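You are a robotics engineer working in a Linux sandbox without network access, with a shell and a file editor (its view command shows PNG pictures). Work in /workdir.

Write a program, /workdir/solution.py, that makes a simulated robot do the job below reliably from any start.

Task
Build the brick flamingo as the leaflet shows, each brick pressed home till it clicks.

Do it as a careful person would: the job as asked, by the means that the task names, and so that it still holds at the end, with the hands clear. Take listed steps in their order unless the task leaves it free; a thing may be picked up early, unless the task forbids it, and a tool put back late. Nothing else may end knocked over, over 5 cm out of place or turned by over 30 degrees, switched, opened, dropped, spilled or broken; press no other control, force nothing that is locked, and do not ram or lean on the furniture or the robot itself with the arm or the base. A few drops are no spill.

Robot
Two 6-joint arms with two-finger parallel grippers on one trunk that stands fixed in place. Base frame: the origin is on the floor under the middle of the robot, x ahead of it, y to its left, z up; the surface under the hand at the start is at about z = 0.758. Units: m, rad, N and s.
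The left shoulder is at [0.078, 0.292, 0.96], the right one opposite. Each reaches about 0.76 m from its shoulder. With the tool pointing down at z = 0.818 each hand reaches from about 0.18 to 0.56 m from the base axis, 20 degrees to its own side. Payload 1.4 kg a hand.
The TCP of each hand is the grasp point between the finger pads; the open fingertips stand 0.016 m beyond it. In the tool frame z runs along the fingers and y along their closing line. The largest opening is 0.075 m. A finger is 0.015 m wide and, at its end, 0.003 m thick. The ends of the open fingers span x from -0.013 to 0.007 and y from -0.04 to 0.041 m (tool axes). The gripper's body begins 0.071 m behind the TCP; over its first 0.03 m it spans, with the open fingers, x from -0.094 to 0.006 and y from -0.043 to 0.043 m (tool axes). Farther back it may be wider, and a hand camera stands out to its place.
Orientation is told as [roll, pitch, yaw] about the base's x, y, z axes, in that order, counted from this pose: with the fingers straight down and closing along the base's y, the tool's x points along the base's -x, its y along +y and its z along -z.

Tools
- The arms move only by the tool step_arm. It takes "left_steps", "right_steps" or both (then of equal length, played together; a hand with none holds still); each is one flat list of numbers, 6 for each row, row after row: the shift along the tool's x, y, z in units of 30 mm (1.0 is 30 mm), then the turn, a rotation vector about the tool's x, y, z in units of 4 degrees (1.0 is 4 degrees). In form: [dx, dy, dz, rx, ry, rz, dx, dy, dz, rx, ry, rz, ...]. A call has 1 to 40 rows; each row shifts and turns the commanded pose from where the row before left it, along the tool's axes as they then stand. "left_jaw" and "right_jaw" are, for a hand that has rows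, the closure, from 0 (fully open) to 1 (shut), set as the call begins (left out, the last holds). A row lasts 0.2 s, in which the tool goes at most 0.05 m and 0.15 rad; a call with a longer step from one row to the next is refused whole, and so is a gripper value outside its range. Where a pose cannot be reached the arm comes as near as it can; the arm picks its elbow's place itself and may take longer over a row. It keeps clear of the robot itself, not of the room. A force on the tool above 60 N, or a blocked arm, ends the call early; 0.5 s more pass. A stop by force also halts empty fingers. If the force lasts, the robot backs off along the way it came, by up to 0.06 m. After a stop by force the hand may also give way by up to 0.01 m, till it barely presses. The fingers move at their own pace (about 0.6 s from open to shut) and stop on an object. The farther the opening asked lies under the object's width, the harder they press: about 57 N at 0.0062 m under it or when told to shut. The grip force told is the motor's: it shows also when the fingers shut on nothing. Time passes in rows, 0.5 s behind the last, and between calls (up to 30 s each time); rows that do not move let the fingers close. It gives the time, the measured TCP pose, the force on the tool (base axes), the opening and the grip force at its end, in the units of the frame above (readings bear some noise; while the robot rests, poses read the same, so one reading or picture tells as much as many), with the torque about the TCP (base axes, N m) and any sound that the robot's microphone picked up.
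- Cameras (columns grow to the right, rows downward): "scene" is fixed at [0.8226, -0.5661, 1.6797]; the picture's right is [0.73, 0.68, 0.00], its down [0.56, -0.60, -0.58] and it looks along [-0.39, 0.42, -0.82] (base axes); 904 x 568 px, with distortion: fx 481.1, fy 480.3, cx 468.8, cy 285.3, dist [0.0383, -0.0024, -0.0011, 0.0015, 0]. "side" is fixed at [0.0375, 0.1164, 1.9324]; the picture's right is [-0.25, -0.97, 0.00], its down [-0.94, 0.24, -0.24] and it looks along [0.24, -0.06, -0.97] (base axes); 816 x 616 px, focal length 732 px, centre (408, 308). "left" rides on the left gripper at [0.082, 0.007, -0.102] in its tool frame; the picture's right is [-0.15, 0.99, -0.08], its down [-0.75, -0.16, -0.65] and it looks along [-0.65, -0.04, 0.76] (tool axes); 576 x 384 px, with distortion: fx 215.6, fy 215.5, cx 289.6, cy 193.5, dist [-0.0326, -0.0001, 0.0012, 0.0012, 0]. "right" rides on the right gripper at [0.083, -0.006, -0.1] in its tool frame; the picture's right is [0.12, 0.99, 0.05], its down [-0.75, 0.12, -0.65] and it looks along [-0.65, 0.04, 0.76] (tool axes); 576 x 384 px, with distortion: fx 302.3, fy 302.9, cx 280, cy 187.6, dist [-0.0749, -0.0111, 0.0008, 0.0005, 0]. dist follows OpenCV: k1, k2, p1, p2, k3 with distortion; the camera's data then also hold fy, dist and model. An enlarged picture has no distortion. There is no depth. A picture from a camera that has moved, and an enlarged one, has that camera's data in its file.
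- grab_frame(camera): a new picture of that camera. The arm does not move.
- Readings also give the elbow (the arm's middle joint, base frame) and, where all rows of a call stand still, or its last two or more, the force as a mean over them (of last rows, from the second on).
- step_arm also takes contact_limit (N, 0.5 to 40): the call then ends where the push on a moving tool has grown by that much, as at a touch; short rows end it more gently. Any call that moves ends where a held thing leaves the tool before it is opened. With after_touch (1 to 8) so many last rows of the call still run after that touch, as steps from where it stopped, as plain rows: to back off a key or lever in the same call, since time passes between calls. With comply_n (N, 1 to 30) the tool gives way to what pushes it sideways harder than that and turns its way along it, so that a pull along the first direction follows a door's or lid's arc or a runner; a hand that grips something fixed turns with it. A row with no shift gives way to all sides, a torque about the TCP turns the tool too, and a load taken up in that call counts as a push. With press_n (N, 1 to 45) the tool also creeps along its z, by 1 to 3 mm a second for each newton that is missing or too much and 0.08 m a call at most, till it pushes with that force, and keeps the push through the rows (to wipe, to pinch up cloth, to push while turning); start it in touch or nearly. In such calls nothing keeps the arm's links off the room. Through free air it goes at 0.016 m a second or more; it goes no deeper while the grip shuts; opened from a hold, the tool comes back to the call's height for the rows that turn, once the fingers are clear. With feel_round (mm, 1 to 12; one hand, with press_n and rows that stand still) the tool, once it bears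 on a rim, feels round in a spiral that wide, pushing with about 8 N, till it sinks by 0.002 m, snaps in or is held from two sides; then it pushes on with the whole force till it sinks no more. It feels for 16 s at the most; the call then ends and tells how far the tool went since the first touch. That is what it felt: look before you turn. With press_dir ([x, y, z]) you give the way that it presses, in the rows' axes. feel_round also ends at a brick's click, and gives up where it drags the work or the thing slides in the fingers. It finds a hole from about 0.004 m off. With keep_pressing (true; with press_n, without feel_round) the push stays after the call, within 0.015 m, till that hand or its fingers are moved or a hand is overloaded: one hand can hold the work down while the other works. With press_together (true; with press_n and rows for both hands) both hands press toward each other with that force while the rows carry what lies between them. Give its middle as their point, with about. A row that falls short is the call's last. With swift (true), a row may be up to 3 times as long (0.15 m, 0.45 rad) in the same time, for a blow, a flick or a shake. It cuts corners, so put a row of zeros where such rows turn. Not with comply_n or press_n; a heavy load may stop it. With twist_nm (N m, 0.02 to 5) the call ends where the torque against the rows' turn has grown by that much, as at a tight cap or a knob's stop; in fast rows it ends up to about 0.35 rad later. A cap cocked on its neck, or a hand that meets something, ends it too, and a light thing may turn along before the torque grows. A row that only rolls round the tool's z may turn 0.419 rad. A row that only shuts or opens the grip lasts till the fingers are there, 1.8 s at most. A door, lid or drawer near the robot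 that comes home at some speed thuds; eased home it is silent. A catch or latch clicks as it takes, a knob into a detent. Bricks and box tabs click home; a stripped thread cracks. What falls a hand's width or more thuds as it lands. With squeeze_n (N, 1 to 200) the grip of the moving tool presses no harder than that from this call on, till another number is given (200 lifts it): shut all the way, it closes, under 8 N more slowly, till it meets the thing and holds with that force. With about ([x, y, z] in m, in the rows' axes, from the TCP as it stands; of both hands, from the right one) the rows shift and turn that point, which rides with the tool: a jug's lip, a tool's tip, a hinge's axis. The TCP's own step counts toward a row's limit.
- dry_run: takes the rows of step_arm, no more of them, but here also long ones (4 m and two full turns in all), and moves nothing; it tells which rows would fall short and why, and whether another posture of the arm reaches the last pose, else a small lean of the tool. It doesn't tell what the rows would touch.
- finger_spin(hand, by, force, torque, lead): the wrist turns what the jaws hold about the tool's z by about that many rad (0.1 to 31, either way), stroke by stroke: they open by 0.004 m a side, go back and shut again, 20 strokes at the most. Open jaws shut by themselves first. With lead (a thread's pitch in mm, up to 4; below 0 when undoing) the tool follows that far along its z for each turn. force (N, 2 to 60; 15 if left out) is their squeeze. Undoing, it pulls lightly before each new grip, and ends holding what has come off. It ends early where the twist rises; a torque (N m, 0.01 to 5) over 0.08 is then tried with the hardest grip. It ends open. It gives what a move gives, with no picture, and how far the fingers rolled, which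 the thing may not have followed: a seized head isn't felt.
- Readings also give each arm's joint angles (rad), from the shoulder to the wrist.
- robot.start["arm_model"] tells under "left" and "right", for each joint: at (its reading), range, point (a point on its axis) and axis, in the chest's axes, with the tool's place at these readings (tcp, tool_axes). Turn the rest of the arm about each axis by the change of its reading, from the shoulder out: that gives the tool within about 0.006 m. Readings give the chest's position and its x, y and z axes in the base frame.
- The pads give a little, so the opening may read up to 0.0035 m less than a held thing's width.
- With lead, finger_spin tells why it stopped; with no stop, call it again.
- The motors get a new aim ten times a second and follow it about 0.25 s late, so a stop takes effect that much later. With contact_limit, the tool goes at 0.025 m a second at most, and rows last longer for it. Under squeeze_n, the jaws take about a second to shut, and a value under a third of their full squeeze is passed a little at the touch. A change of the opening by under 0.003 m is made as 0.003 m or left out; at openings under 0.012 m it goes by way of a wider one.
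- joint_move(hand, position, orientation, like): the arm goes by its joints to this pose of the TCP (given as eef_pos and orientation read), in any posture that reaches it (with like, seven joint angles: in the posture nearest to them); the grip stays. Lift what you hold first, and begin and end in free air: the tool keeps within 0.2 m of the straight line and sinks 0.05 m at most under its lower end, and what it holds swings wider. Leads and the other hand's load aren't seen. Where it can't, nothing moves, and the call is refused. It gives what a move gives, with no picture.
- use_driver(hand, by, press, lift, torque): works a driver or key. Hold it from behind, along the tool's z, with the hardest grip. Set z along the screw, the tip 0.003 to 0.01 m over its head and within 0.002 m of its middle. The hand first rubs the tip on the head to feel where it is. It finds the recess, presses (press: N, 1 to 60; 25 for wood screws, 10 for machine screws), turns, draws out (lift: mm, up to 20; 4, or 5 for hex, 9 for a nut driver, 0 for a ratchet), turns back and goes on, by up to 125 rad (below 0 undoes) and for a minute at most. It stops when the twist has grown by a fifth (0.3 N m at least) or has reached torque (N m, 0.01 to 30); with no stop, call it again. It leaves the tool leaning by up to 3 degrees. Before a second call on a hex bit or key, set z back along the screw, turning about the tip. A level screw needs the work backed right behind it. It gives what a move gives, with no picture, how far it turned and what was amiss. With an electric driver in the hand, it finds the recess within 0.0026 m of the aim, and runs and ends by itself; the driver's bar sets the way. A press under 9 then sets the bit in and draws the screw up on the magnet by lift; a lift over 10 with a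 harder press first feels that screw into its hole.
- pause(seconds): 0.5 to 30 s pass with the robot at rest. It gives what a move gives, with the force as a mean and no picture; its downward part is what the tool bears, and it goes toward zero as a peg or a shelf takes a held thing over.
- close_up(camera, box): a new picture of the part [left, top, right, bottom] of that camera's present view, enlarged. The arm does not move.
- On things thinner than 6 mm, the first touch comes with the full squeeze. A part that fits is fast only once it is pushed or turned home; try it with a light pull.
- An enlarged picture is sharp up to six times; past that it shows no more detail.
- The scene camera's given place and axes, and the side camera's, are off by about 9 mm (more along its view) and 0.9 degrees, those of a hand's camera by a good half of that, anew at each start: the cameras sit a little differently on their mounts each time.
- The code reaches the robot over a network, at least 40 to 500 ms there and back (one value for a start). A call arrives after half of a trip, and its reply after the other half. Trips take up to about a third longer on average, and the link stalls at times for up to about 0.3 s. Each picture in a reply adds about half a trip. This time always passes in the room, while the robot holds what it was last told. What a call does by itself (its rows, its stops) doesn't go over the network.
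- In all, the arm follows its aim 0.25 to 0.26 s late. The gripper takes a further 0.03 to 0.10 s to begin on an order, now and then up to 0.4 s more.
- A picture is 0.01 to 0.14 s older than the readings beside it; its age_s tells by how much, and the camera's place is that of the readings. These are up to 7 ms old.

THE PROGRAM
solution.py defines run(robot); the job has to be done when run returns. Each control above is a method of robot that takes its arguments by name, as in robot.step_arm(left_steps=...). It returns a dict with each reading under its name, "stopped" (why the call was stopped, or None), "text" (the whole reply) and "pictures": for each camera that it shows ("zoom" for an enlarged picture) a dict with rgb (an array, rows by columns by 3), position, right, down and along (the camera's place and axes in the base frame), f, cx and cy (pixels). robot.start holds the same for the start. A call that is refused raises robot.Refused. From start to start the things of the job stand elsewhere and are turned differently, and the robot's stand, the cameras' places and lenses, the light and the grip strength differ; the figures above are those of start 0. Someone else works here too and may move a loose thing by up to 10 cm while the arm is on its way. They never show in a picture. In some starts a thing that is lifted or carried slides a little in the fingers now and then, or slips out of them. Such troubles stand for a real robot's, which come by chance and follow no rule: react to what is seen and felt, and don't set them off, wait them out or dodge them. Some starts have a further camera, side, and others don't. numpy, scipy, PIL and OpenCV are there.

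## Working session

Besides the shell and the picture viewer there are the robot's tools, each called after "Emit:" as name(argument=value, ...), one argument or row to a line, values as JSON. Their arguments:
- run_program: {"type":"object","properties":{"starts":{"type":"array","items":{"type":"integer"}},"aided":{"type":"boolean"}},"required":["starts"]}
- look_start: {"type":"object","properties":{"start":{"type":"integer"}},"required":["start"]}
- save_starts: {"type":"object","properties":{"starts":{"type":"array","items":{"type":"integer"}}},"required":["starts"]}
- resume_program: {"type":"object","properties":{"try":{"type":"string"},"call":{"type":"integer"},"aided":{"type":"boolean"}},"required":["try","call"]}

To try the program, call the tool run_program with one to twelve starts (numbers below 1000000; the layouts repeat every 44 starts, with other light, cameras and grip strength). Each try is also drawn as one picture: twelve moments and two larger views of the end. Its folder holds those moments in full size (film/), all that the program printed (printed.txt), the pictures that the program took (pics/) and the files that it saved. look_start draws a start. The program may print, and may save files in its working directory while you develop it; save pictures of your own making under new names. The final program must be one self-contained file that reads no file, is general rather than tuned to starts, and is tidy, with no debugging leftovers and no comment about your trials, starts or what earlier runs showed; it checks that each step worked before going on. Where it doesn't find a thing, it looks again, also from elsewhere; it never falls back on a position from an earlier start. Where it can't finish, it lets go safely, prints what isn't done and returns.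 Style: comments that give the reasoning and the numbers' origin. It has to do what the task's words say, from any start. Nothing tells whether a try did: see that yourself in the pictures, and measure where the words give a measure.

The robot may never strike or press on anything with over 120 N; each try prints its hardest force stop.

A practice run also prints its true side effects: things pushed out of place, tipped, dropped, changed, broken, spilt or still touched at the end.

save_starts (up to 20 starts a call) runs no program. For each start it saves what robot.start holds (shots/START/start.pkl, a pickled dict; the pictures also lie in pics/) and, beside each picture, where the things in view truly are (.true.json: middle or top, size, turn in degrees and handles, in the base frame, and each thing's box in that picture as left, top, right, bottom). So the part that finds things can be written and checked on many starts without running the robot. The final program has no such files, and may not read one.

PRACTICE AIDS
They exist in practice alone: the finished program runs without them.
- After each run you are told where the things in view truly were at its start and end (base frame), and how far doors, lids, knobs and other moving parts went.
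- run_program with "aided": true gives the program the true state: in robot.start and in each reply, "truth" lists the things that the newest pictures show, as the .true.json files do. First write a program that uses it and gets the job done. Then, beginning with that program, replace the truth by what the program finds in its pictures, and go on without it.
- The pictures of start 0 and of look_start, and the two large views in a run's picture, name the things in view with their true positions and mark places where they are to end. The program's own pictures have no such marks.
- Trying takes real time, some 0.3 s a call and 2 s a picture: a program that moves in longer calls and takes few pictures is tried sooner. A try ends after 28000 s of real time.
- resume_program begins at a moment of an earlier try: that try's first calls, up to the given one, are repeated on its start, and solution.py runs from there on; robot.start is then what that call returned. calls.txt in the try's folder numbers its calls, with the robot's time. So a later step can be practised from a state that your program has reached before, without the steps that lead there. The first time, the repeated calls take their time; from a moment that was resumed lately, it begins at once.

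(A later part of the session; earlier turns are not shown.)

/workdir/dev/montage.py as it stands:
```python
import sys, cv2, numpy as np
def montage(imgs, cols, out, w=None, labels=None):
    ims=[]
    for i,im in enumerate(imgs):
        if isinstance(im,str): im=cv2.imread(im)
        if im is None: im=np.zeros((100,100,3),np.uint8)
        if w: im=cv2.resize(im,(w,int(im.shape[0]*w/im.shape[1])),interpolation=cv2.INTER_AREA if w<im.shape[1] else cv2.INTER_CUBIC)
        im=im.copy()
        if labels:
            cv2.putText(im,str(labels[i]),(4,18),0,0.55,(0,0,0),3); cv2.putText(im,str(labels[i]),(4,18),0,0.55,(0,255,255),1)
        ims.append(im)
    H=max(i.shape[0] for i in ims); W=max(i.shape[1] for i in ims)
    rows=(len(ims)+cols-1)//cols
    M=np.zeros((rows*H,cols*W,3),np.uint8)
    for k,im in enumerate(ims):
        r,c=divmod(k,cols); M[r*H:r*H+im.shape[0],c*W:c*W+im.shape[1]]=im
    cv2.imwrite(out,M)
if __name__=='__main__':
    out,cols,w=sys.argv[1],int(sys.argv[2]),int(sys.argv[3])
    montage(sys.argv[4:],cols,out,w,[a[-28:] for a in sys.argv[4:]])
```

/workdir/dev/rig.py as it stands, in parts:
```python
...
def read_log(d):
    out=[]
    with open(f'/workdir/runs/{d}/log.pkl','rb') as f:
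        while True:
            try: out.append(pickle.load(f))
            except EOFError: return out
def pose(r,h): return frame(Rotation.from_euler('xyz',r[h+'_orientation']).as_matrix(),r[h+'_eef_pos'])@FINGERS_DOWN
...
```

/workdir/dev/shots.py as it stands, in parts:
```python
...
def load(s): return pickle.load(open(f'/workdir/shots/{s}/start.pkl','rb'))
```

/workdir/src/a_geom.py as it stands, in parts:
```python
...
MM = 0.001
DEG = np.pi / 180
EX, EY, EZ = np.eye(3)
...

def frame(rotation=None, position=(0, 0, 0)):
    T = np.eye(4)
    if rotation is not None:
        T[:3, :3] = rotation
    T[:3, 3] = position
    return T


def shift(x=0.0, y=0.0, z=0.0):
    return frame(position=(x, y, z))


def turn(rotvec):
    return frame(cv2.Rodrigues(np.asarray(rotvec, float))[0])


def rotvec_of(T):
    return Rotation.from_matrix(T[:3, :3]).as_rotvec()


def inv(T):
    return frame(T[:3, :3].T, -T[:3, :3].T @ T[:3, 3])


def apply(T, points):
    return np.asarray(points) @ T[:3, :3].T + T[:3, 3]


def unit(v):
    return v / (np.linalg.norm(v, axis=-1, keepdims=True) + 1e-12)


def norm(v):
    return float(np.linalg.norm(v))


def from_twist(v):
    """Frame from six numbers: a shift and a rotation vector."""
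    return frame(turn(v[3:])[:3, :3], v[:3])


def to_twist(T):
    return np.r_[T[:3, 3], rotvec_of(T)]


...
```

View /workdir/view/m1.jpg

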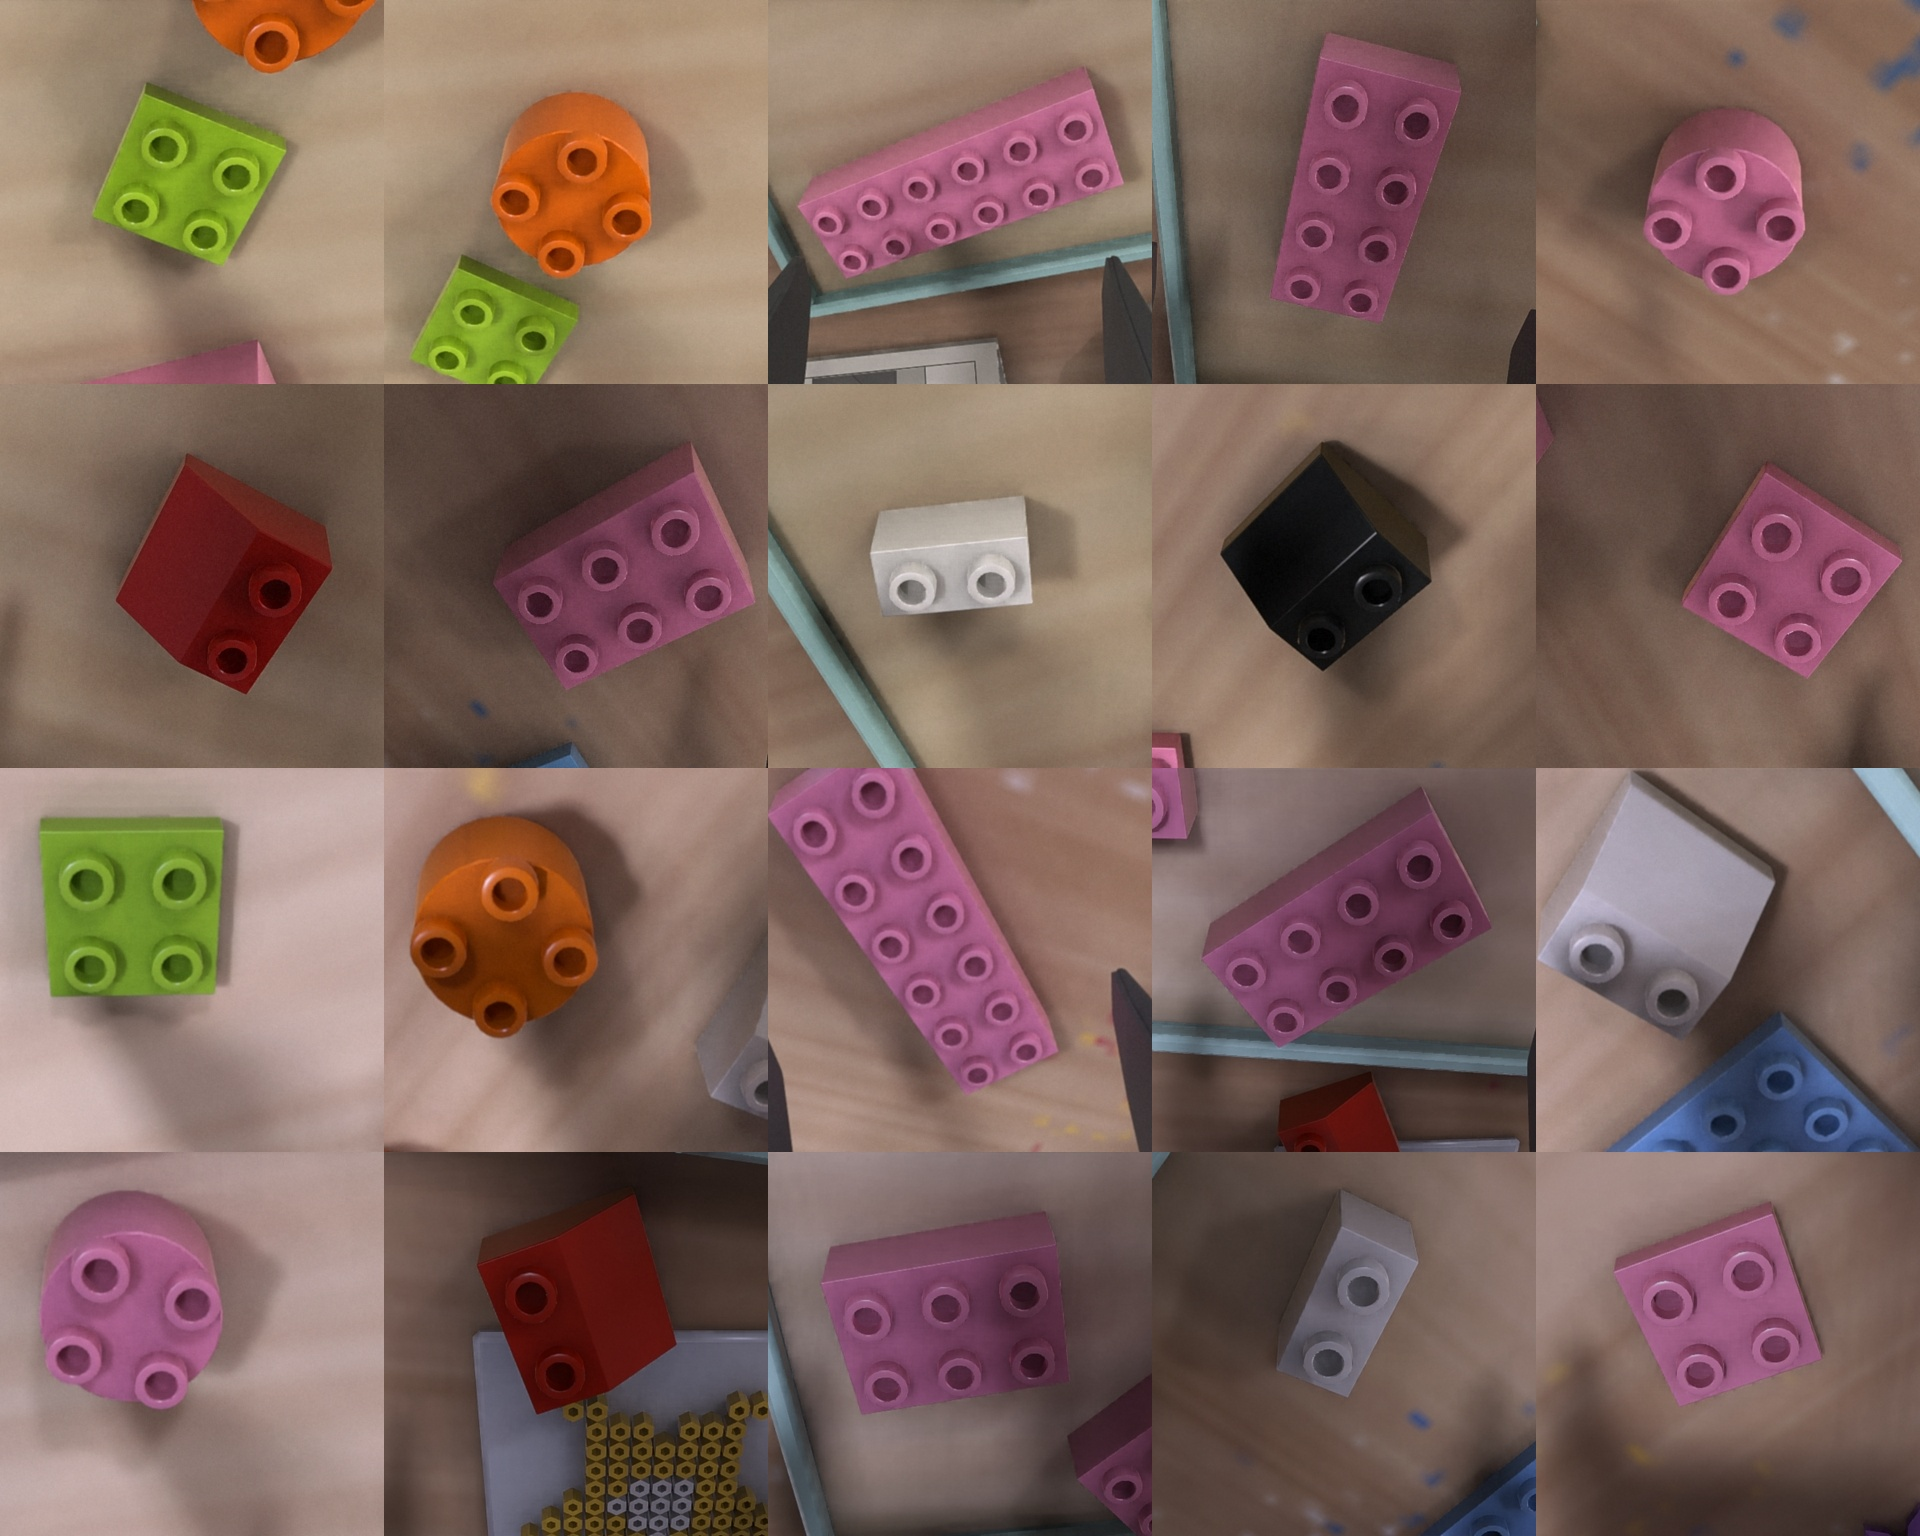

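```bash
cd /workdir && cat > src/b_shapes.py <<'EOF'
from a_geom import *


# ----------------------------------------------------------------------------
# Brick shapes
# ----------------------------------------------------------------------------

# Twice the usual toy-brick grid; stud and lip sizes are measured in close-ups.
PITCH = 16 * MM
BRICK_HEIGHT = 19.2 * MM
PLATE_HEIGHT = 6.4 * MM
PLAY = 0.1 * MM                # a brick's side stands this far inside its grid cell
STUD_HEIGHT = 4.2 * MM
STUD_RADIUS = 4.7 * MM
HOLE_RADIUS = 3.0 * MM
SLOPE_LIP = 3.4 * MM           # upright rim at the foot of a slope
EDGE_STEP = 1.3 * MM           # spacing of the points that stand for an edge


class Convex:
    """A convex solid, kept as the planes of its faces."""

    def __init__(self, corners):
        self.corners = np.asarray(corners, float)
        self.planes = np.unique(ConvexHull(self.corners).equations.round(7), axis=0)

    def hides(self, points, eye):
        """Which of the lines of sight from eye to the points pass through it."""
        height = points @ self.planes[:, :3].T + self.planes[:, 3] + 0.02 * MM
        rate = (eye - points) @ self.planes[:, :3].T
        t = -height / np.where(np.abs(rate) < 1e-12, 1e-12, rate)
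        enter = np.where(rate < 0, t, 0).max(1)
        leave = np.where(rate >= 0, t, 1).min(1)
        return enter < leave


class Cylinders:
    """Upright cylinders of one size."""

    def __init__(self, centres, radius, bottom, top):
        self.centres = np.asarray(centres, float).reshape(-1, 2)
        self.radius, self.bottom, self.top = radius, bottom, top

    def hides(self, points, eye):
        ray = eye - points
        rise = np.where(np.abs(ray[:, 2]) < 1e-9, 1e-9, ray[:, 2])
        ends = (np.array([[self.bottom + 0.02 * MM], [self.top - 0.02 * MM]]) - points[:, 2]) / rise
        enter, leave = np.maximum(ends.min(0), 0), np.minimum(ends.max(0), 1)
        hidden = np.zeros(len(points), bool)
        k = np.flatnonzero(enter < leave)
        dx, dy = (self.centres[:, i] - points[k, i, None] for i in (0, 1))
        rx, ry = ray[k, :1], ray[k, 1:2]
        t = np.clip((dx * rx + dy * ry) / (rx * rx + ry * ry + 1e-12), enter[k, None], leave[k, None])
        hidden[k] = (np.hypot(dx - t * rx, dy - t * ry) < self.radius - 0.05 * MM).any(1)
        return hidden

    def rims(self, height, radius=None):
        """Points and tangents of a level circle on each cylinder."""
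        radius = radius or self.radius
        count = 4 * int(round(2 * np.pi * radius / EDGE_STEP / 4))
        angle = (np.arange(count) + 0.5) * 2 * np.pi / count
        outward = np.c_[np.cos(angle), np.sin(angle), np.zeros(count)]
        middles = np.c_[self.centres, np.full(len(self.centres), height)]
        points = (middles[:, None] + radius * outward).reshape(-1, 3)
        return points, np.tile(np.cross(EZ, outward), (len(middles), 1))

    def flanks(self, eye):
        """Points and tangents of the upright outlines as seen from eye."""
        toward = eye[:2] - self.centres
        ratio = np.minimum(self.radius / (np.linalg.norm(toward, axis=1, keepdims=True) + 1e-9), 1)
        toward = unit(toward)
        across = toward[:, ::-1] * [-1, 1] * np.sqrt(1 - ratio ** 2)
        feet = np.vstack([self.centres + self.radius * (toward * ratio + s * across) for s in (1, -1)])
        heights = np.arange(self.bottom + EDGE_STEP, self.top - EDGE_STEP / 2, EDGE_STEP)
        points = np.c_[np.repeat(feet, len(heights), 0), np.tile(heights, len(feet))]
        return points, np.tile(EZ, (len(points), 1))


def straight_edge(a, b):
    count = max(1, int(round(norm(b - a) / EDGE_STEP)) - 1)
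    share = (np.arange(count)[:, None] + 1) / (count + 1)
    return a + share * (b - a), np.tile(unit(b - a), (count, 1))


class Shape:
    """A kind of brick. Its frame lies in the middle of its underside, z up
    through the studs and x along the flamingo; a slope falls toward +x."""

    def __init__(self, name, colour, nx, ny, height=BRICK_HEIGHT, form="box"):
        self.name, self.colour, self.height, self.form = name, colour, height, form
        self.half = a, b = np.array([nx, ny]) * PITCH / 2 - PLAY
        self.symmetry = 1 if form == "slope" else 4 if nx == ny else 2
        columns = range(1 if form == "slope" else nx)
        centres = [((i - (nx - 1) / 2) * PITCH, (j - (ny - 1) / 2) * PITCH)
                   for i in columns for j in range(ny)]
        self.studs = Cylinders(centres, STUD_RADIUS, height, height + STUD_HEIGHT)
        if form == "round":
            self.body = Cylinders([0, 0], a, 0, height)
            edges = [self.body.rims(0), self.body.rims(height)]
            self.corners = np.vstack([points[::3] for points, _ in edges])
        else:
            profile = [(-a, 0), (a, 0), (a, height), (-a, height)]
            if form == "slope":
                profile[2:3] = [(a, SLOPE_LIP), (0, height)]
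            near, far = (np.array([(x, y, z) for x, z in profile]) for y in (-b, b))
            edges = [straight_edge(p, q) for p, q in zip(near, far)]
            edges += [straight_edge(side[i - 1], side[i]) for side in (near, far)
                      for i in range(len(profile))]
            self.corners = np.vstack([near, far])
            self.body = Convex(self.corners)
        self.body_points = sum(len(points) for points, _ in edges)
        edges += [self.studs.rims(self.studs.top, HOLE_RADIUS), self.studs.rims(self.studs.top),
                  self.studs.rims(height)]
        self.points, self.tangents = (np.vstack(part) for part in zip(*edges))
        self.middle = np.array([0, 0, height / 2])
        self.reach = float(np.linalg.norm(self.corners[:, :2], axis=1).max())

    def hides(self, points, eye):
        return self.body.hides(points, eye) | self.studs.hides(points, eye)

    def edges(self, eye):
        """Points and tangents of the edges that can be seen from eye, and
        which of them belong to studs."""
        points, tangents = self.points, self.tangents
        on_stud = np.arange(len(points)) >= self.body_points
        if self.form == "round":
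            flank, upright = self.body.flanks(eye)
            points, tangents = np.vstack([points, flank]), np.vstack([tangents, upright])
            on_stud = np.r_[on_stud, np.zeros(len(flank), bool)]
        seen = ~self.hides(points, eye)
        return points[seen], tangents[seen], on_stud[seen]


BASE = Shape("base plate", "blue", 10, 6, PLATE_HEIGHT)
GREEN_PLATE = Shape("green 2x2 plate", "green", 2, 2, PLATE_HEIGHT)
ORANGE_ROUND = Shape("orange round brick", "orange", 2, 2, form="round")
PINK_6 = Shape("pink 2x6 brick", "pink", 6, 2)
PINK_4 = Shape("pink 2x4 brick", "pink", 4, 2)
PINK_3 = Shape("pink 2x3 brick", "pink", 3, 2)
PINK_ROUND = Shape("pink round brick", "pink", 2, 2, form="round")
PINK_PLATE = Shape("pink 2x2 plate", "pink", 2, 2, PLATE_HEIGHT)
WHITE_SLOPE = Shape("white slope", "white", 2, 2, form="slope")
RED_SLOPE = Shape("red slope", "red", 2, 2, form="slope")
BLACK_SLOPE = Shape("black slope", "black", 2, 2, form="slope")
WHITE_1 = Shape("white 1x2 brick", "white", 1, 2)
EOF
cat > src/c_fit.py <<'EOF'
from b_shapes import *


# ----------------------------------------------------------------------------
# Pictures, and fitting shapes to their edges
# ----------------------------------------------------------------------------

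class Picture:
    """An undistorted picture. Camera frame: x right, y down, z along the view."""

    def __init__(self, data):
        self.rgb = np.asarray(data["rgb"], np.float32)
        self.size = np.array(self.rgb.shape[1::-1])
        self.f = data["f"]
        self.centre = np.array([data["cx"], data["cy"]]) - 0.5     # to pixel middles
        axes = np.array([data["right"], data["down"], data["along"]], float).T
        self.told = frame(Rotation.from_matrix(axes).as_matrix(), data["position"])
        self.cache = {}

    def project(self, points):
        return points[..., :2] / np.maximum(points[..., 2:], 1e-3) * self.f + self.centre

    def rays(self, pixels):
        xy = (np.asarray(pixels, float) - self.centre) / self.f
        return np.concatenate([xy, np.ones_like(xy[..., :1])], -1)

    def inside(self, pixels, margin=2):
        return ((pixels >= margin) & (pixels <= self.size - 1 - margin)).all(-1)

    def smooth(self, sigma):
        if sigma not in self.cache:
            self.cache[sigma] = cv2.GaussianBlur(self.rgb, (0, 0), sigma)
        return self.cache[sigma]

    def faint(self, brightness):
        """The colour change per pixel at which an edge begins to count."""
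        return 1.2 + 0.012 * brightness

    def directions(self, spread):
        """Edge direction at each pixel as (cos, sin) of twice its angle, so that
        light-to-dark equals dark-to-light; near zero where there is no edge."""
        key = ("directions", spread)
        if key not in self.cache:
            image = self.smooth(0.8)
            gx, gy = (cv2.Scharr(image, -1, *d, scale=1 / 32) for d in ((1, 0), (0, 1)))
            xx, yy, xy = (gx * gx).sum(2), (gy * gy).sum(2), (gx * gy).sum(2)
            power = xx + yy
            scale = 0.6 * power + 0.4 * cv2.GaussianBlur(power, (0, 0), 1.5)
            scale += (1.5 * self.faint(image.mean(2))) ** 2
            field = np.dstack([(xx - yy) / scale, 2 * xy / scale])
            self.cache[key] = cv2.GaussianBlur(field, (0, 0), spread) if spread else field
        return self.cache[key]


def sample(image, pixels):
    """Image values at an (n, m, 2) array of pixel positions."""
    return cv2.remap(image, np.asarray(pixels, np.float32), None, cv2.INTER_LINEAR,
                     borderMode=cv2.BORDER_REPLICATE)


class Outline:
    """The visible edges of a rigid group of bricks.

    parts: (shape, frame in the group) pairs; pose: the group in the camera
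    frame; screens: (solid, frame in the camera) pairs that may stand in front.
    """

    def __init__(self, picture, parts, pose, screens=(), most=2500):
        self.picture = picture
        eye, found = inv(pose)[:3, 3], []
        for index, (shape, T) in enumerate(parts):
            points, tangents, on_stud = shape.edges(apply(inv(T), eye))
            found.append((apply(T, points), tangents @ T[:3, :3].T, on_stud,
                          np.full(len(points), index)))
        points, tangents, on_stud, part = (np.concatenate(column) for column in zip(*found))
        keep = np.flatnonzero(picture.inside(picture.project(apply(pose, points))))
        others = [(solid, inv(pose) @ T) for solid, T in screens]
        for solid, T in others + (list(parts) if len(parts) > 1 else []):
            keep = keep[~solid.hides(apply(inv(T), points[keep]), apply(inv(T), eye))]
        self.share = len(keep) / max(len(points), 1)
        if len(keep) > most:
            keep = keep[np.linspace(0, len(keep) - 1, most).astype(int)]
        self.points, self.tangents = points[keep], tangents[keep]
        self.on_stud, self.part = on_stud[keep], part[keep]

    def __len__(self):
        return len(self.points)

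    def draw(self, pose):
        """Pixels, edge normals, and weights that discount foreshortened edges."""
        X, t = apply(pose, self.points), self.tangents @ pose[:3, :3].T
        along = t[:, :2] - X[:, :2] / X[:, 2:] * t[:, 2:]
        weight = np.minimum(np.linalg.norm(along, axis=1), 1)
        return self.picture.project(X), unit(along)[:, ::-1] * [1, -1], weight

    def agreement(self, pose, offsets=((0, 0),), spread=0):
        """How well each point's edge direction matches the picture's, from -1
        to 1, for each pixel offset; and the points' weights."""
        pixels, normals, weight = self.draw(pose)
        field = sample(self.picture.directions(spread), pixels[:, None] + np.asarray(offsets))
        nx, ny = normals[:, :1], normals[:, 1:]
        return field[..., 0] * (nx * nx - ny * ny) + field[..., 1] * 2 * nx * ny, weight

    def score(self, pose, chosen=slice(None)):
        """Mean agreement: about 0 by chance, above 0.4 for a good fit."""
        if len(self.points[chosen]) < 10:
            return 0.0
        match, weight = self.agreement(pose)
        return float(weight[chosen] @ match[chosen, 0] / weight[chosen].sum())

    def slide(self, pose, radius, step=2.0):
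        """The best (score, pose) among shifts across the view within radius (m)."""
        if len(self) < 10:
            return 0.0, pose
        middle = apply(pose, self.points.mean(0))
        reach = max(radius * self.picture.f / middle[2], step)
        grid = np.arange(-int(reach / step), int(reach / step) + 1) * step
        offsets = np.stack(np.meshgrid(grid, grid), -1).reshape(-1, 2)
        offsets = offsets[np.hypot(*offsets.T) <= reach + step / 2]
        match, weight = self.agreement(pose, offsets, step / 2)
        scores = weight @ match / weight.sum()
        best = int(scores.argmax())
        return float(scores[best]), shift(*offsets[best] * middle[2] / self.picture.f) @ pose

    def nearby_edges(self, pixels, normals, reach):
        """Offsets along each normal at which the picture has an edge, with
        their strengths between 0 and 1."""
        steps = np.arange(-reach - 2, reach + 3, dtype=float)
        line = pixels[:, None] + steps[:, None] * normals[:, None]
        side = normals[:, None, ::-1] * [1.2, -1.2]
        image = self.picture.smooth(0.7)
        left, middle, right = (sample(image, line + k * side) for k in (-1, 0, 1))
        profile = (left + middle + right) / 3
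        slope = np.linalg.norm(profile[:, 2:] - profile[:, :-2], axis=2) / 2
        before, here, after = slope[:, :-2], slope[:, 1:-1], slope[:, 2:]
        crosswise = np.linalg.norm(right - left, axis=2)[:, 2:-2] / 2.4
        faint = self.picture.faint(profile[:, 2:-2].mean(2))
        strength = here ** 2 / (here ** 2 + 3 * crosswise ** 2 + (1.5 * faint) ** 2)
        strength *= ((here > before) & (here >= after)) * strength
        strength *= np.sqrt(here / (here.max(1, keepdims=True) + 1e-6))
        fraction = (before - after) / (2 * np.minimum(before - 2 * here + after, -1e-6))
        return steps[2:-2] + np.clip(fraction, -0.5, 0.5), strength


def belief(*spreads):
    """Information matrix for standard deviations of a frame's six freedoms."""
    return np.diag(1 / np.square(np.hstack([np.broadcast_to(s, 3) for s in spreads])))


class Fit:
    """Refines the pose of a group of bricks until its edges lie on the picture's.

    prior is a (pose, information) pair in the group's own axes. Each round
    looks for edges near the drawn ones and narrows how far they may be off.
    """

    def __init__(self, picture, parts, pose, screens=(), prior=None, blur=3.0):
        expected, trust = prior or (pose, belief(20 * MM, 10 * DEG))
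        self.pose, self.information = pose, np.zeros((6, 6))
        self.outline = Outline(picture, parts, pose, screens)
        for count, width in enumerate(np.geomspace(blur, 0.7, 5)):
            if count == 3:
                self.outline = Outline(picture, parts, self.pose, screens)
            if len(self.outline) < 20:
                break
            self.improve(width, expected, trust)
        self.score = self.outline.score(self.pose)

    def improve(self, width, expected, trust):
        outline = self.outline
        pixels, normals, weight = outline.draw(self.pose)
        offsets, strength = outline.nearby_edges(pixels, normals, int(2 * width + 2))
        X = apply(self.pose, outline.points)
        push = np.c_[normals, -(normals * X[:, :2]).sum(1) / X[:, 2]] * outline.picture.f / X[:, 2:]
        push = push @ self.pose[:3, :3]
        J = np.c_[push, np.cross(outline.points, push)]
        # Neighbouring points share their errors (bevels, shadows), so each
        # counts as if it were uncertain by a pixel plus 0.3 mm.
        weight = weight / (1 + width ** 2 / 2 + (0.3 * MM * outline.picture.f / X[:, 2]) ** 2)
        to_prior, step = to_twist(inv(self.pose) @ expected), np.zeros(6)
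        for _ in range(6):
            chance = strength * np.exp(-0.5 * ((offsets - (J @ step)[:, None]) / width) ** 2)
            chance /= chance.sum(1, keepdims=True) + 0.15
            self.information = J.T @ (J * (weight * chance.sum(1))[:, None])
            pull = J.T @ (weight * (chance * offsets).sum(1))
            step = np.linalg.solve(self.information + trust, pull + trust @ to_prior)
        self.pose = self.pose @ from_twist(step)
EOF
cat > dev/viz.py <<'EOF'
from rig import *
from c_fit import *
from montage import montage
NAMES={'light blue base plate':'BASE','light green two-by-two building plate':'GREEN_PLATE','orange round brick':'ORANGE_ROUND','pink two-by-six brick':'PINK_6','pink two-by-four brick':'PINK_4','pink two-by-three brick':'PINK_3','pink round brick':'PINK_ROUND','pink two-by-two building plate':'PINK_PLATE','white two-by-two sloped brick':'WHITE_SLOPE','red two-by-two sloped brick':'RED_SLOPE','black two-by-two sloped brick':'BLACK_SLOPE','white one-by-two brick':'WHITE_1'}
import b_shapes
def true_pose(t):
    sh=getattr(b_shapes,NAMES[t['name']]); y=t['yaw']*DEG
    if sh.name=='white 1x2 brick': y+=np.pi/2
    return sh,shift(t['centre'][0],t['centre'][1],(t['centre'][2]+sum(t['foot_top_z']))/3-(sh.height+.0042)/2)@turn(EZ*y)
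def overlay(pic,items,k=2,crop=None):
    im=cv2.resize(pic.rgb[...,::-1].astype(np.uint8),None,fx=k,fy=k,interpolation=cv2.INTER_CUBIC)
    cols=[(0,255,0),(0,255,255),(255,255,0),(0,0,255)]
    allp=[]
    for i,(o,p) in enumerate(items):
        px=o.draw(p)[0] if len(o) else np.zeros((0,2)); allp.append(px)
        for u in (px+.5)*k-.5: cv2.circle(im,(int(u[0]*16),int(u[1]*16)),10,cols[i%4],-1,cv2.LINE_AA,4)
    if crop and len(allp[0]):
        c=(allp[0].min(0)+allp[0].max(0))/2*k; w=np.ptp(allp[0],axis=0).max()*k*1.25
        im=cv2.resize(cv2.getRectSubPix(im,(int(w),int(w)),(float(c[0]),float(c[1]))),(crop,crop),interpolation=cv2.INTER_AREA)
    return im
EOF
cat > /tmp/a.py <<'EOF'
import sys; sys.path.insert(0,'dev')
from viz import *
ims=[];res=[]
for d in ['007_start9','007_start25']:
    L=read_log(d)
    for i,(n,k,r) in enumerate(L):
        if n=='note':
            t0=time.time()
            pic=Picture(L[i+1][2]['pictures']['zoom']); sh,T=true_pose(r)
            best=None
            for y in ([0,1,2,3] if sh.form=='slope' else [0]):
              for dz in (-.012,0,.012):
                P=inv(pic.told)@shift(0,0,dz)@T@turn(EZ*y*np.pi/2)
                o=Outline(pic,[(sh,np.eye(4))],P); s,P=o.slide(P,.02,4.)
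                f=Fit(pic,[(sh,np.eye(4))],P,blur=5); f=Fit(pic,[(sh,np.eye(4))],f.pose,blur=2)
                if best is None or f.score>best[0].score: best=(f,y)
            f,y=best
            W=pic.told@f.pose
            print(sh.name,y,'%.2f'%f.score,(W[:3,3]-T[:3,3])/MM,rotvec_of(W@inv(T@turn(EZ*y*np.pi/2)))/DEG,np.sqrt(np.diag(np.linalg.inv(f.information)))/([MM]*3+[DEG]*3),'%.2fs'%(time.time()-t0))
            ims.append(overlay(pic,[(f.outline,f.pose)],crop=380)); res.append((L[i+1][2]['pictures']['zoom'],r['name'],f.pose,f.score))
pickle.dump(res,open('/tmp/bricks.pkl','wb'))
montage(ims[:15],5,'view/m1.jpg')
EOF
python3 /tmp/a.py
```

```text
green 2x2 plate 0 0.97 [ 2.07 -1.93 -4.75] [-1.1   0.78  2.34] [0.23 0.09 0.39 0.42 0.4  0.2 ] 0.24s
orange round brick 0 0.92 [ 2.35 -1.23 -4.39] [-1.27  0.43  2.17] [0.17 0.14 0.35 0.28 0.28 0.26] 0.22s
orange round brick 0 0.93 [ 7.09  1.41 -2.06] [ 1.39 -1.84 -4.1 ] [0.16 0.11 0.33 0.27 0.27 0.24] 0.14s
pink 2x6 brick 0 0.91 [ 0.26 -2.05 -3.57] [-1.29  0.49  2.47] [0.1  0.1  0.17 0.18 0.2  0.1 ] 0.22s
pink 2x4 brick 0 0.91 [ 1.1   4.59 -2.5 ] [ 2.66 -0.67 -3.94] [0.13 0.13 0.2  0.36 0.18 0.09] 0.25s
pink round brick 0 0.92 [ 4.14  2.98 -2.27] [-0.56 -0.4   2.78] [0.15 0.18 0.35 0.29 0.28 0.25] 0.19s
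red slope 0 0.83 [ 0.27  6.86 -3.39] [ 2.58  0.33 -4.2 ] [0.09 0.17 0.36 0.32 0.32 0.23] 0.67s
pink round brick 0 0.90 [-3.67  7.32 -2.69] [ 2.91  0.33 -3.75] [0.18 0.1  0.34 0.27 0.28 0.23] 0.15s
pink 2x3 brick 0 0.94 [-8.85  8.25 -1.67] [ 2.83  1.74 -3.93] [0.08 0.11 0.21 0.2  0.2  0.12] 0.18s
white 1x2 brick 0 1.01 [-0.05 -2.66 -4.52] [-1.31  0.92  2.68] [0.25 0.1  0.49 0.32 0.33 0.31] 0.14s
black slope 0 0.72 [-5.15 -3.29 -0.86] [-0.63  4.4   2.3 ] [0.17 0.2  0.37 0.37 0.43 0.28] 0.59s
pink 2x2 plate 0 0.99 [-11.21   7.38  -1.18] [ 2.72  2.17 -3.77] [0.16 0.11 0.33 0.41 0.4  0.18] 0.31s
green 2x2 plate 0 0.98 [  0.64  -9.44 -10.21] [-1.34 -0.03  1.45] [0.08 0.21 0.38 0.39 0.53 0.21] 0.30s
orange round brick 0 0.90 [ -6.39 -10.06  -8.78] [-1.6   0.8   1.86] [0.13 0.15 0.34 0.26 0.26 0.24] 0.18s
orange round brick 0 0.96 [-6.87 -5.73  2.83] [ 0.27  0.31 -2.3 ] [0.1  0.15 0.3  0.26 0.27 0.23] 0.14s
orange round brick 0 0.95 [-5.7  -4.3   1.53] [ 0.2   0.29 -1.96] [0.14 0.13 0.31 0.27 0.27 0.23] 0.18s
pink 2x6 brick 0 0.95 [ 6.39 -2.43 -9.24] [-0.72 -0.78  1.91] [0.12 0.06 0.18 0.16 0.15 0.05] 0.33s
pink 2x4 brick 0 0.92 [-7.52  0.73  0.89] [-0.21  0.51 -2.93] [0.07 0.09 0.17 0.18 0.18 0.1 ] 0.29s
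white slope 0 0.77 [-5.45 -8.2  -7.5 ] [1.39 0.95 1.21] [0.17 0.14 0.36 0.33 0.47 0.26] 0.43s
pink round brick 0 0.90 [  2.04  -9.07 -10.39] [-1.33 -0.31  1.67] [0.16 0.11 0.34 0.27 0.27 0.23] 0.21s
red slope 0 0.87 [-5.55  1.36  1.04] [-0.22 -6.31 -2.32] [0.09 0.14 0.42 0.3  0.33 0.23] 0.58s
pink 2x3 brick 0 0.85 [-6.37 -0.48  1.55] [-0.4   0.3  -2.45] [0.13 0.12 0.22 0.2  0.36 0.17] 0.20s
white 1x2 brick 0 0.93 [-7.07 -4.22  0.44] [-0.12  0.36 -2.46] [0.12 0.22 0.47 0.35 0.27 0.24] 0.13s
pink 2x2 plate 0 0.94 [-5.24  3.32  1.73] [-0.77  1.26 -2.57] [0.07 0.19 0.34 0.4  0.42 0.19] 0.16s
```

View /workdir/view/m1.jpg

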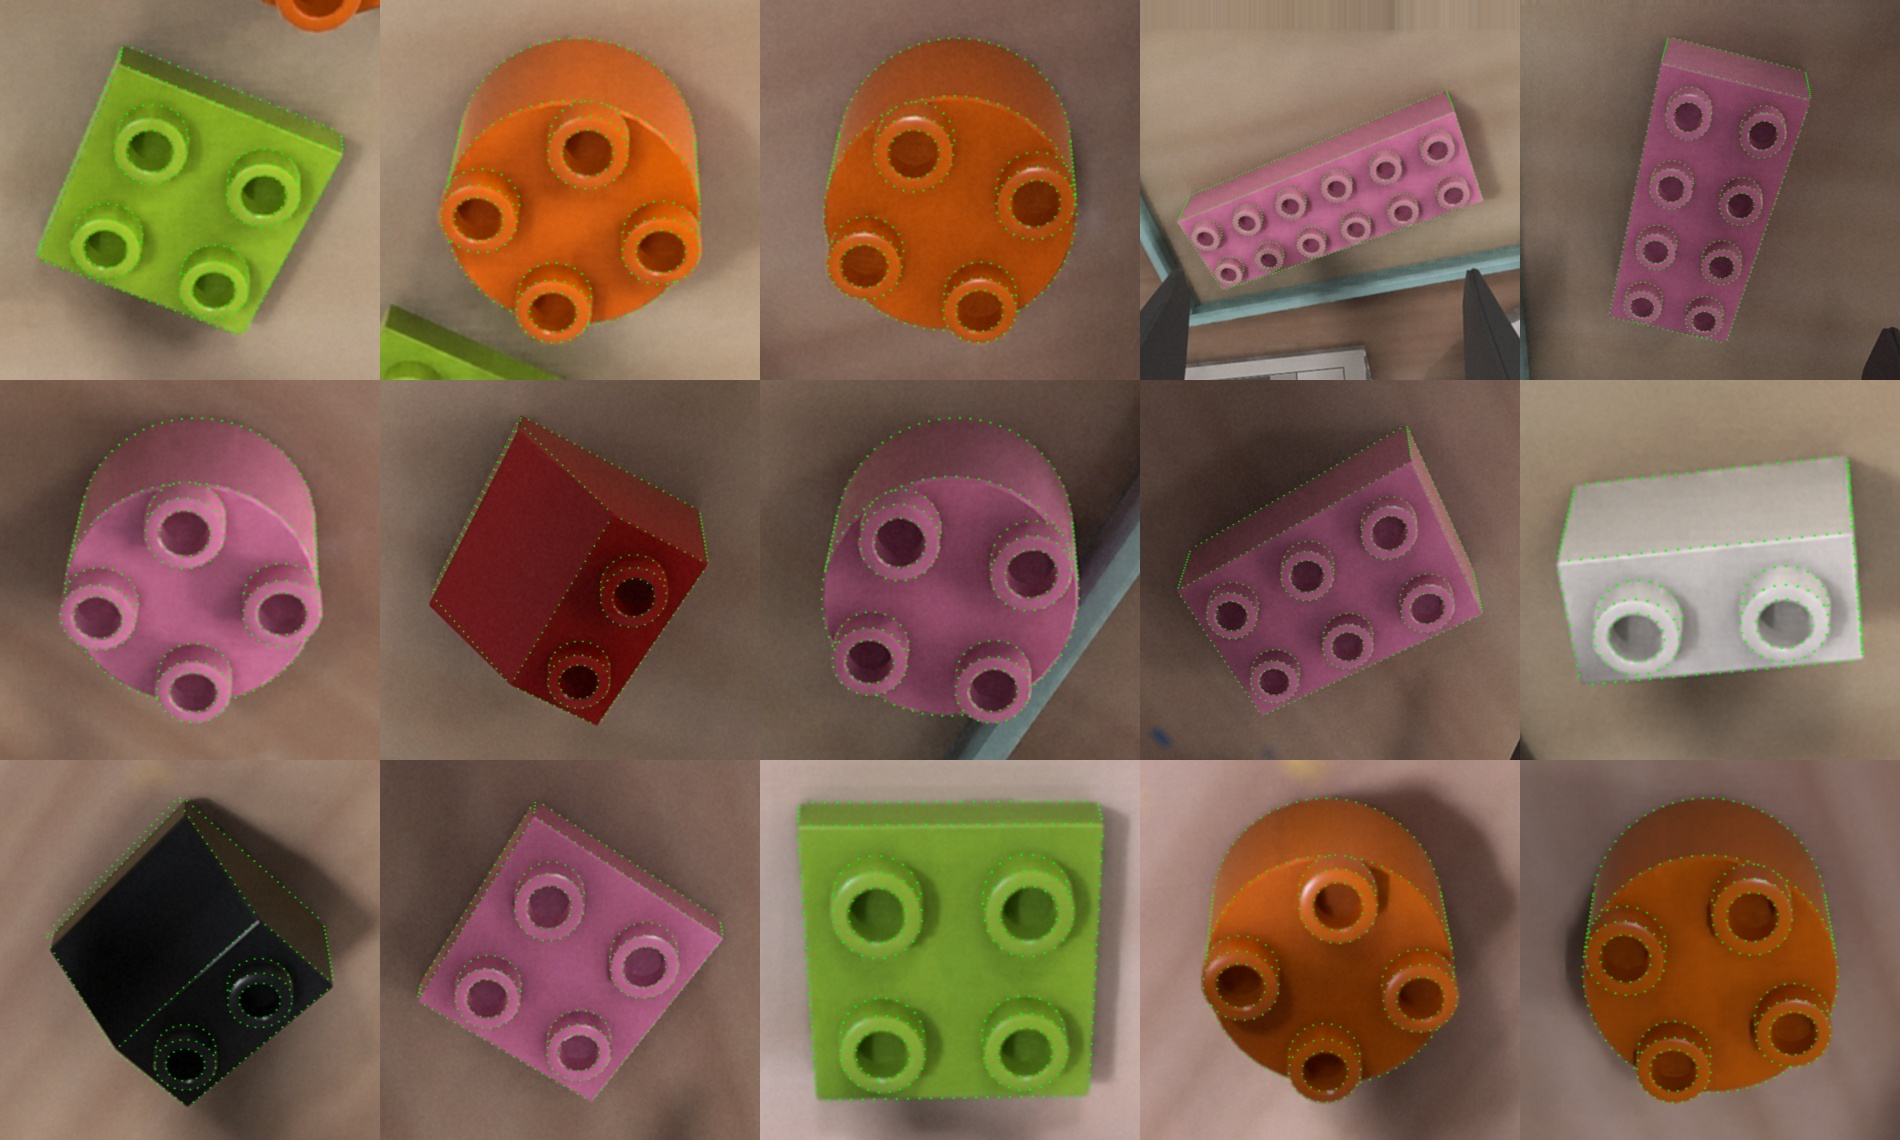

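```bash
cd /workdir && cat > /tmp/a.py <<'EOF'
import sys; sys.path.insert(0,'dev')
from viz import *
import b_shapes as B
res=[(Picture(p),n,P) for p,n,P,s in pickle.load(open('/tmp/bricks.pkl','rb')) if s>.75]
ARG={n:(lambda s:(s.name,s.colour,*[int(round(x*2/.016)) for x in s.half],s.height,s.form))(getattr(B,v)) for n,v in NAMES.items()}
def total(only=None,dh=0):
    sc=[]
    for pic,n,P in res:
        if only and only not in n: continue
        a=list(ARG[n]); a[4]+=dh
        sh=Shape(*a); f=Fit(pic,[(sh,np.eye(4))],P,blur=2.5)
        px,nr,w=f.outline.draw(f.pose); off,st=f.outline.nearby_edges(px,nr,3)
        sc.append(w@(st*np.exp(-.5*(off/.8)**2)).max(1)/w.sum())
    return np.mean(sc)
for name,vals,only in [('STUD_HEIGHT',[3.8,4.,4.1,4.2,4.3,4.4],None),('STUD_RADIUS',[4.5,4.6,4.7,4.8],None),('HOLE_RADIUS',[2.8,2.9,2.95,3.,3.1],None),('PLAY',[0,.05,.1,.15,.2,.25],None),('SLOPE_LIP',[2.6,3.,3.4,3.8,4.2,4.8,5.4],'slope')]:
    out=[]
    for v in vals:
        setattr(B,name,v*MM); out.append(total(only))
    print(name,vals,np.round(out,4).tolist()); setattr(B,name,vals[int(np.argmax(out))]*MM)
for o in ('brick','building'): print(o,[round(total(o,d*MM),4) for d in(-.4,-.2,-.1,0,.2)])
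EOF
python3 /tmp/a.py
cat > /tmp/b.py <<'EOF'
import sys; sys.path.insert(0,'dev')
from viz import *
out={}
for d in ['006_start0','006_start9','006_start11']:
    L=read_log(d); sh,T=true_pose(L[0][2]['truth'][0]); corr={'left':np.eye(4),'right':np.eye(4)}
    for i,(n,k,r) in enumerate(L[:-11]):
        if n=='step_arm': last=r
        if n=='close_up':
            h=k['camera']; pic=Picture(r['pictures']['zoom']); best=None; t0=time.time()
            for y in (0,-2,2,-4,4,6,-6):
              for dz in (0,-.008,.008):
                if best and best.score>.6: break
                P=corr[h]@inv(pic.told)@shift(0,0,dz)@T@turn(EZ*y*DEG)
                o=Outline(pic,[(sh,np.eye(4))],P,most=900); s,P=o.slide(P,.022,2.)
                f=Fit(pic,[(sh,np.eye(4))],P,blur=4); f=Fit(pic,[(sh,np.eye(4))],f.pose,blur=2)
                if best is None or f.score>best.score: best=f
            corr[h]=best.pose@inv(inv(pic.told)@T)
            out.setdefault((d,h),[]).append((pose(last,h),pic.told,best.pose,best.score,T))
    for h in corr: print(d,h,np.round([o[3] for o in out[d,h]],2).tolist())
pickle.dump(out,open('/tmp/plate.pkl','wb'))
EOF
python3 /tmp/b.py
```

```text
STUD_HEIGHT [3.8, 4.0, 4.1, 4.2, 4.3, 4.4] [0.5757, 0.5992, 0.6075, 0.6127, 0.6152, 0.6145]
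STUD_RADIUS [4.5, 4.6, 4.7, 4.8] [0.574, 0.6057, 0.6152, 0.5831]
HOLE_RADIUS [2.8, 2.9, 2.95, 3.0, 3.1] [0.5907, 0.6237, 0.6248, 0.6152, 0.5777]
PLAY [0, 0.05, 0.1, 0.15, 0.2, 0.25] [0.5935, 0.6114, 0.6248, 0.6337, 0.641, 0.6389]
SLOPE_LIP [2.6, 3.0, 3.4, 3.8, 4.2, 4.8, 5.4] [0.5238, 0.5231, 0.5374, 0.5439, 0.5322, 0.5682, 0.5865]
brick [np.float64(0.6446), np.float64(0.6422), np.float64(0.6401), np.float64(0.6377), np.float64(0.6323)]
building [np.float64(0.7014), np.float64(0.7003), np.float64(0.6973), np.float64(0.6932), np.float64(0.6815)]
006_start0 left [0.85, 0.89, 0.68, 0.74, 0.7, 0.69, 0.69, 0.7, 0.76, 0.76, 0.82, 0.79, 0.74, 0.75, 0.61, 0.61, 0.58, 0.59, 0.6, 0.61, 0.64, 0.64, 0.62, 0.61, 0.62, 0.63, 0.63, 0.62, 0.62, 0.64, 0.63, 0.63, 0.64, 0.64]
006_start0 right [1.01, 0.73, 0.77, 0.97, 0.88, 1.01, 1.02, 1.0, 0.95, 0.84, 0.96, 0.95, 0.98, 1.01, 0.93, 0.95, 0.96, 0.97, 0.97, 0.98, 0.98, 0.98, 0.97, 0.98, 0.97, 0.97, 0.97, 0.97, 0.97, 0.97, 0.97, 0.98, 0.98, 0.97]
006_start9 left [0.67, 0.71, 0.62, 0.69, 0.73, 0.85, 0.9, 0.83, 0.79, 0.78, 0.73, 0.91, 0.73, 0.81, 0.71, 0.72, 0.72, 0.71, 0.71, 0.73, 0.75, 0.74, 0.74, 0.74, 0.74, 0.75, 0.75, 0.74, 0.74, 0.73, 0.74, 0.75, 0.73, 0.75]
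006_start9 right [0.77, 0.74, 0.77, 0.77, 0.91, 0.86, 0.93, 0.97, 0.87, 0.95, 0.9, 0.93, 0.87, 0.95, 0.83, 0.83, 0.83, 0.84, 0.88, 0.87, 0.84, 0.84, 0.84, 0.87, 0.87, 0.88, 0.88, 0.87, 0.87, 0.89, 0.88, 0.84, 0.84, 0.85]
006_start11 left [0.84, 0.76, 0.8, 0.85, 0.85, 0.79, 0.76, 0.74, 0.77, 0.77, 0.79, 0.82, 0.73, 0.78, 0.78, 0.77, 0.77, 0.77, 0.76, 0.77, 0.75, 0.75, 0.77, 0.78, 0.78, 0.78, 0.79, 0.79, 0.78, 0.78, 0.77, 0.76, 0.75, 0.77]
006_start11 right [0.68, 0.72, 0.66, 0.76, 0.67, 0.73, 0.74, 0.72, 0.71, 0.67, 0.66, 0.67, 0.75, 0.72, 0.6, 0.62, 0.65, 0.67, 0.68, 0.65, 0.63, 0.64, 0.63, 0.69, 0.68, 0.68, 0.68, 0.68, 0.68, 0.68, 0.67, 0.64, 0.64, 0.64]
```

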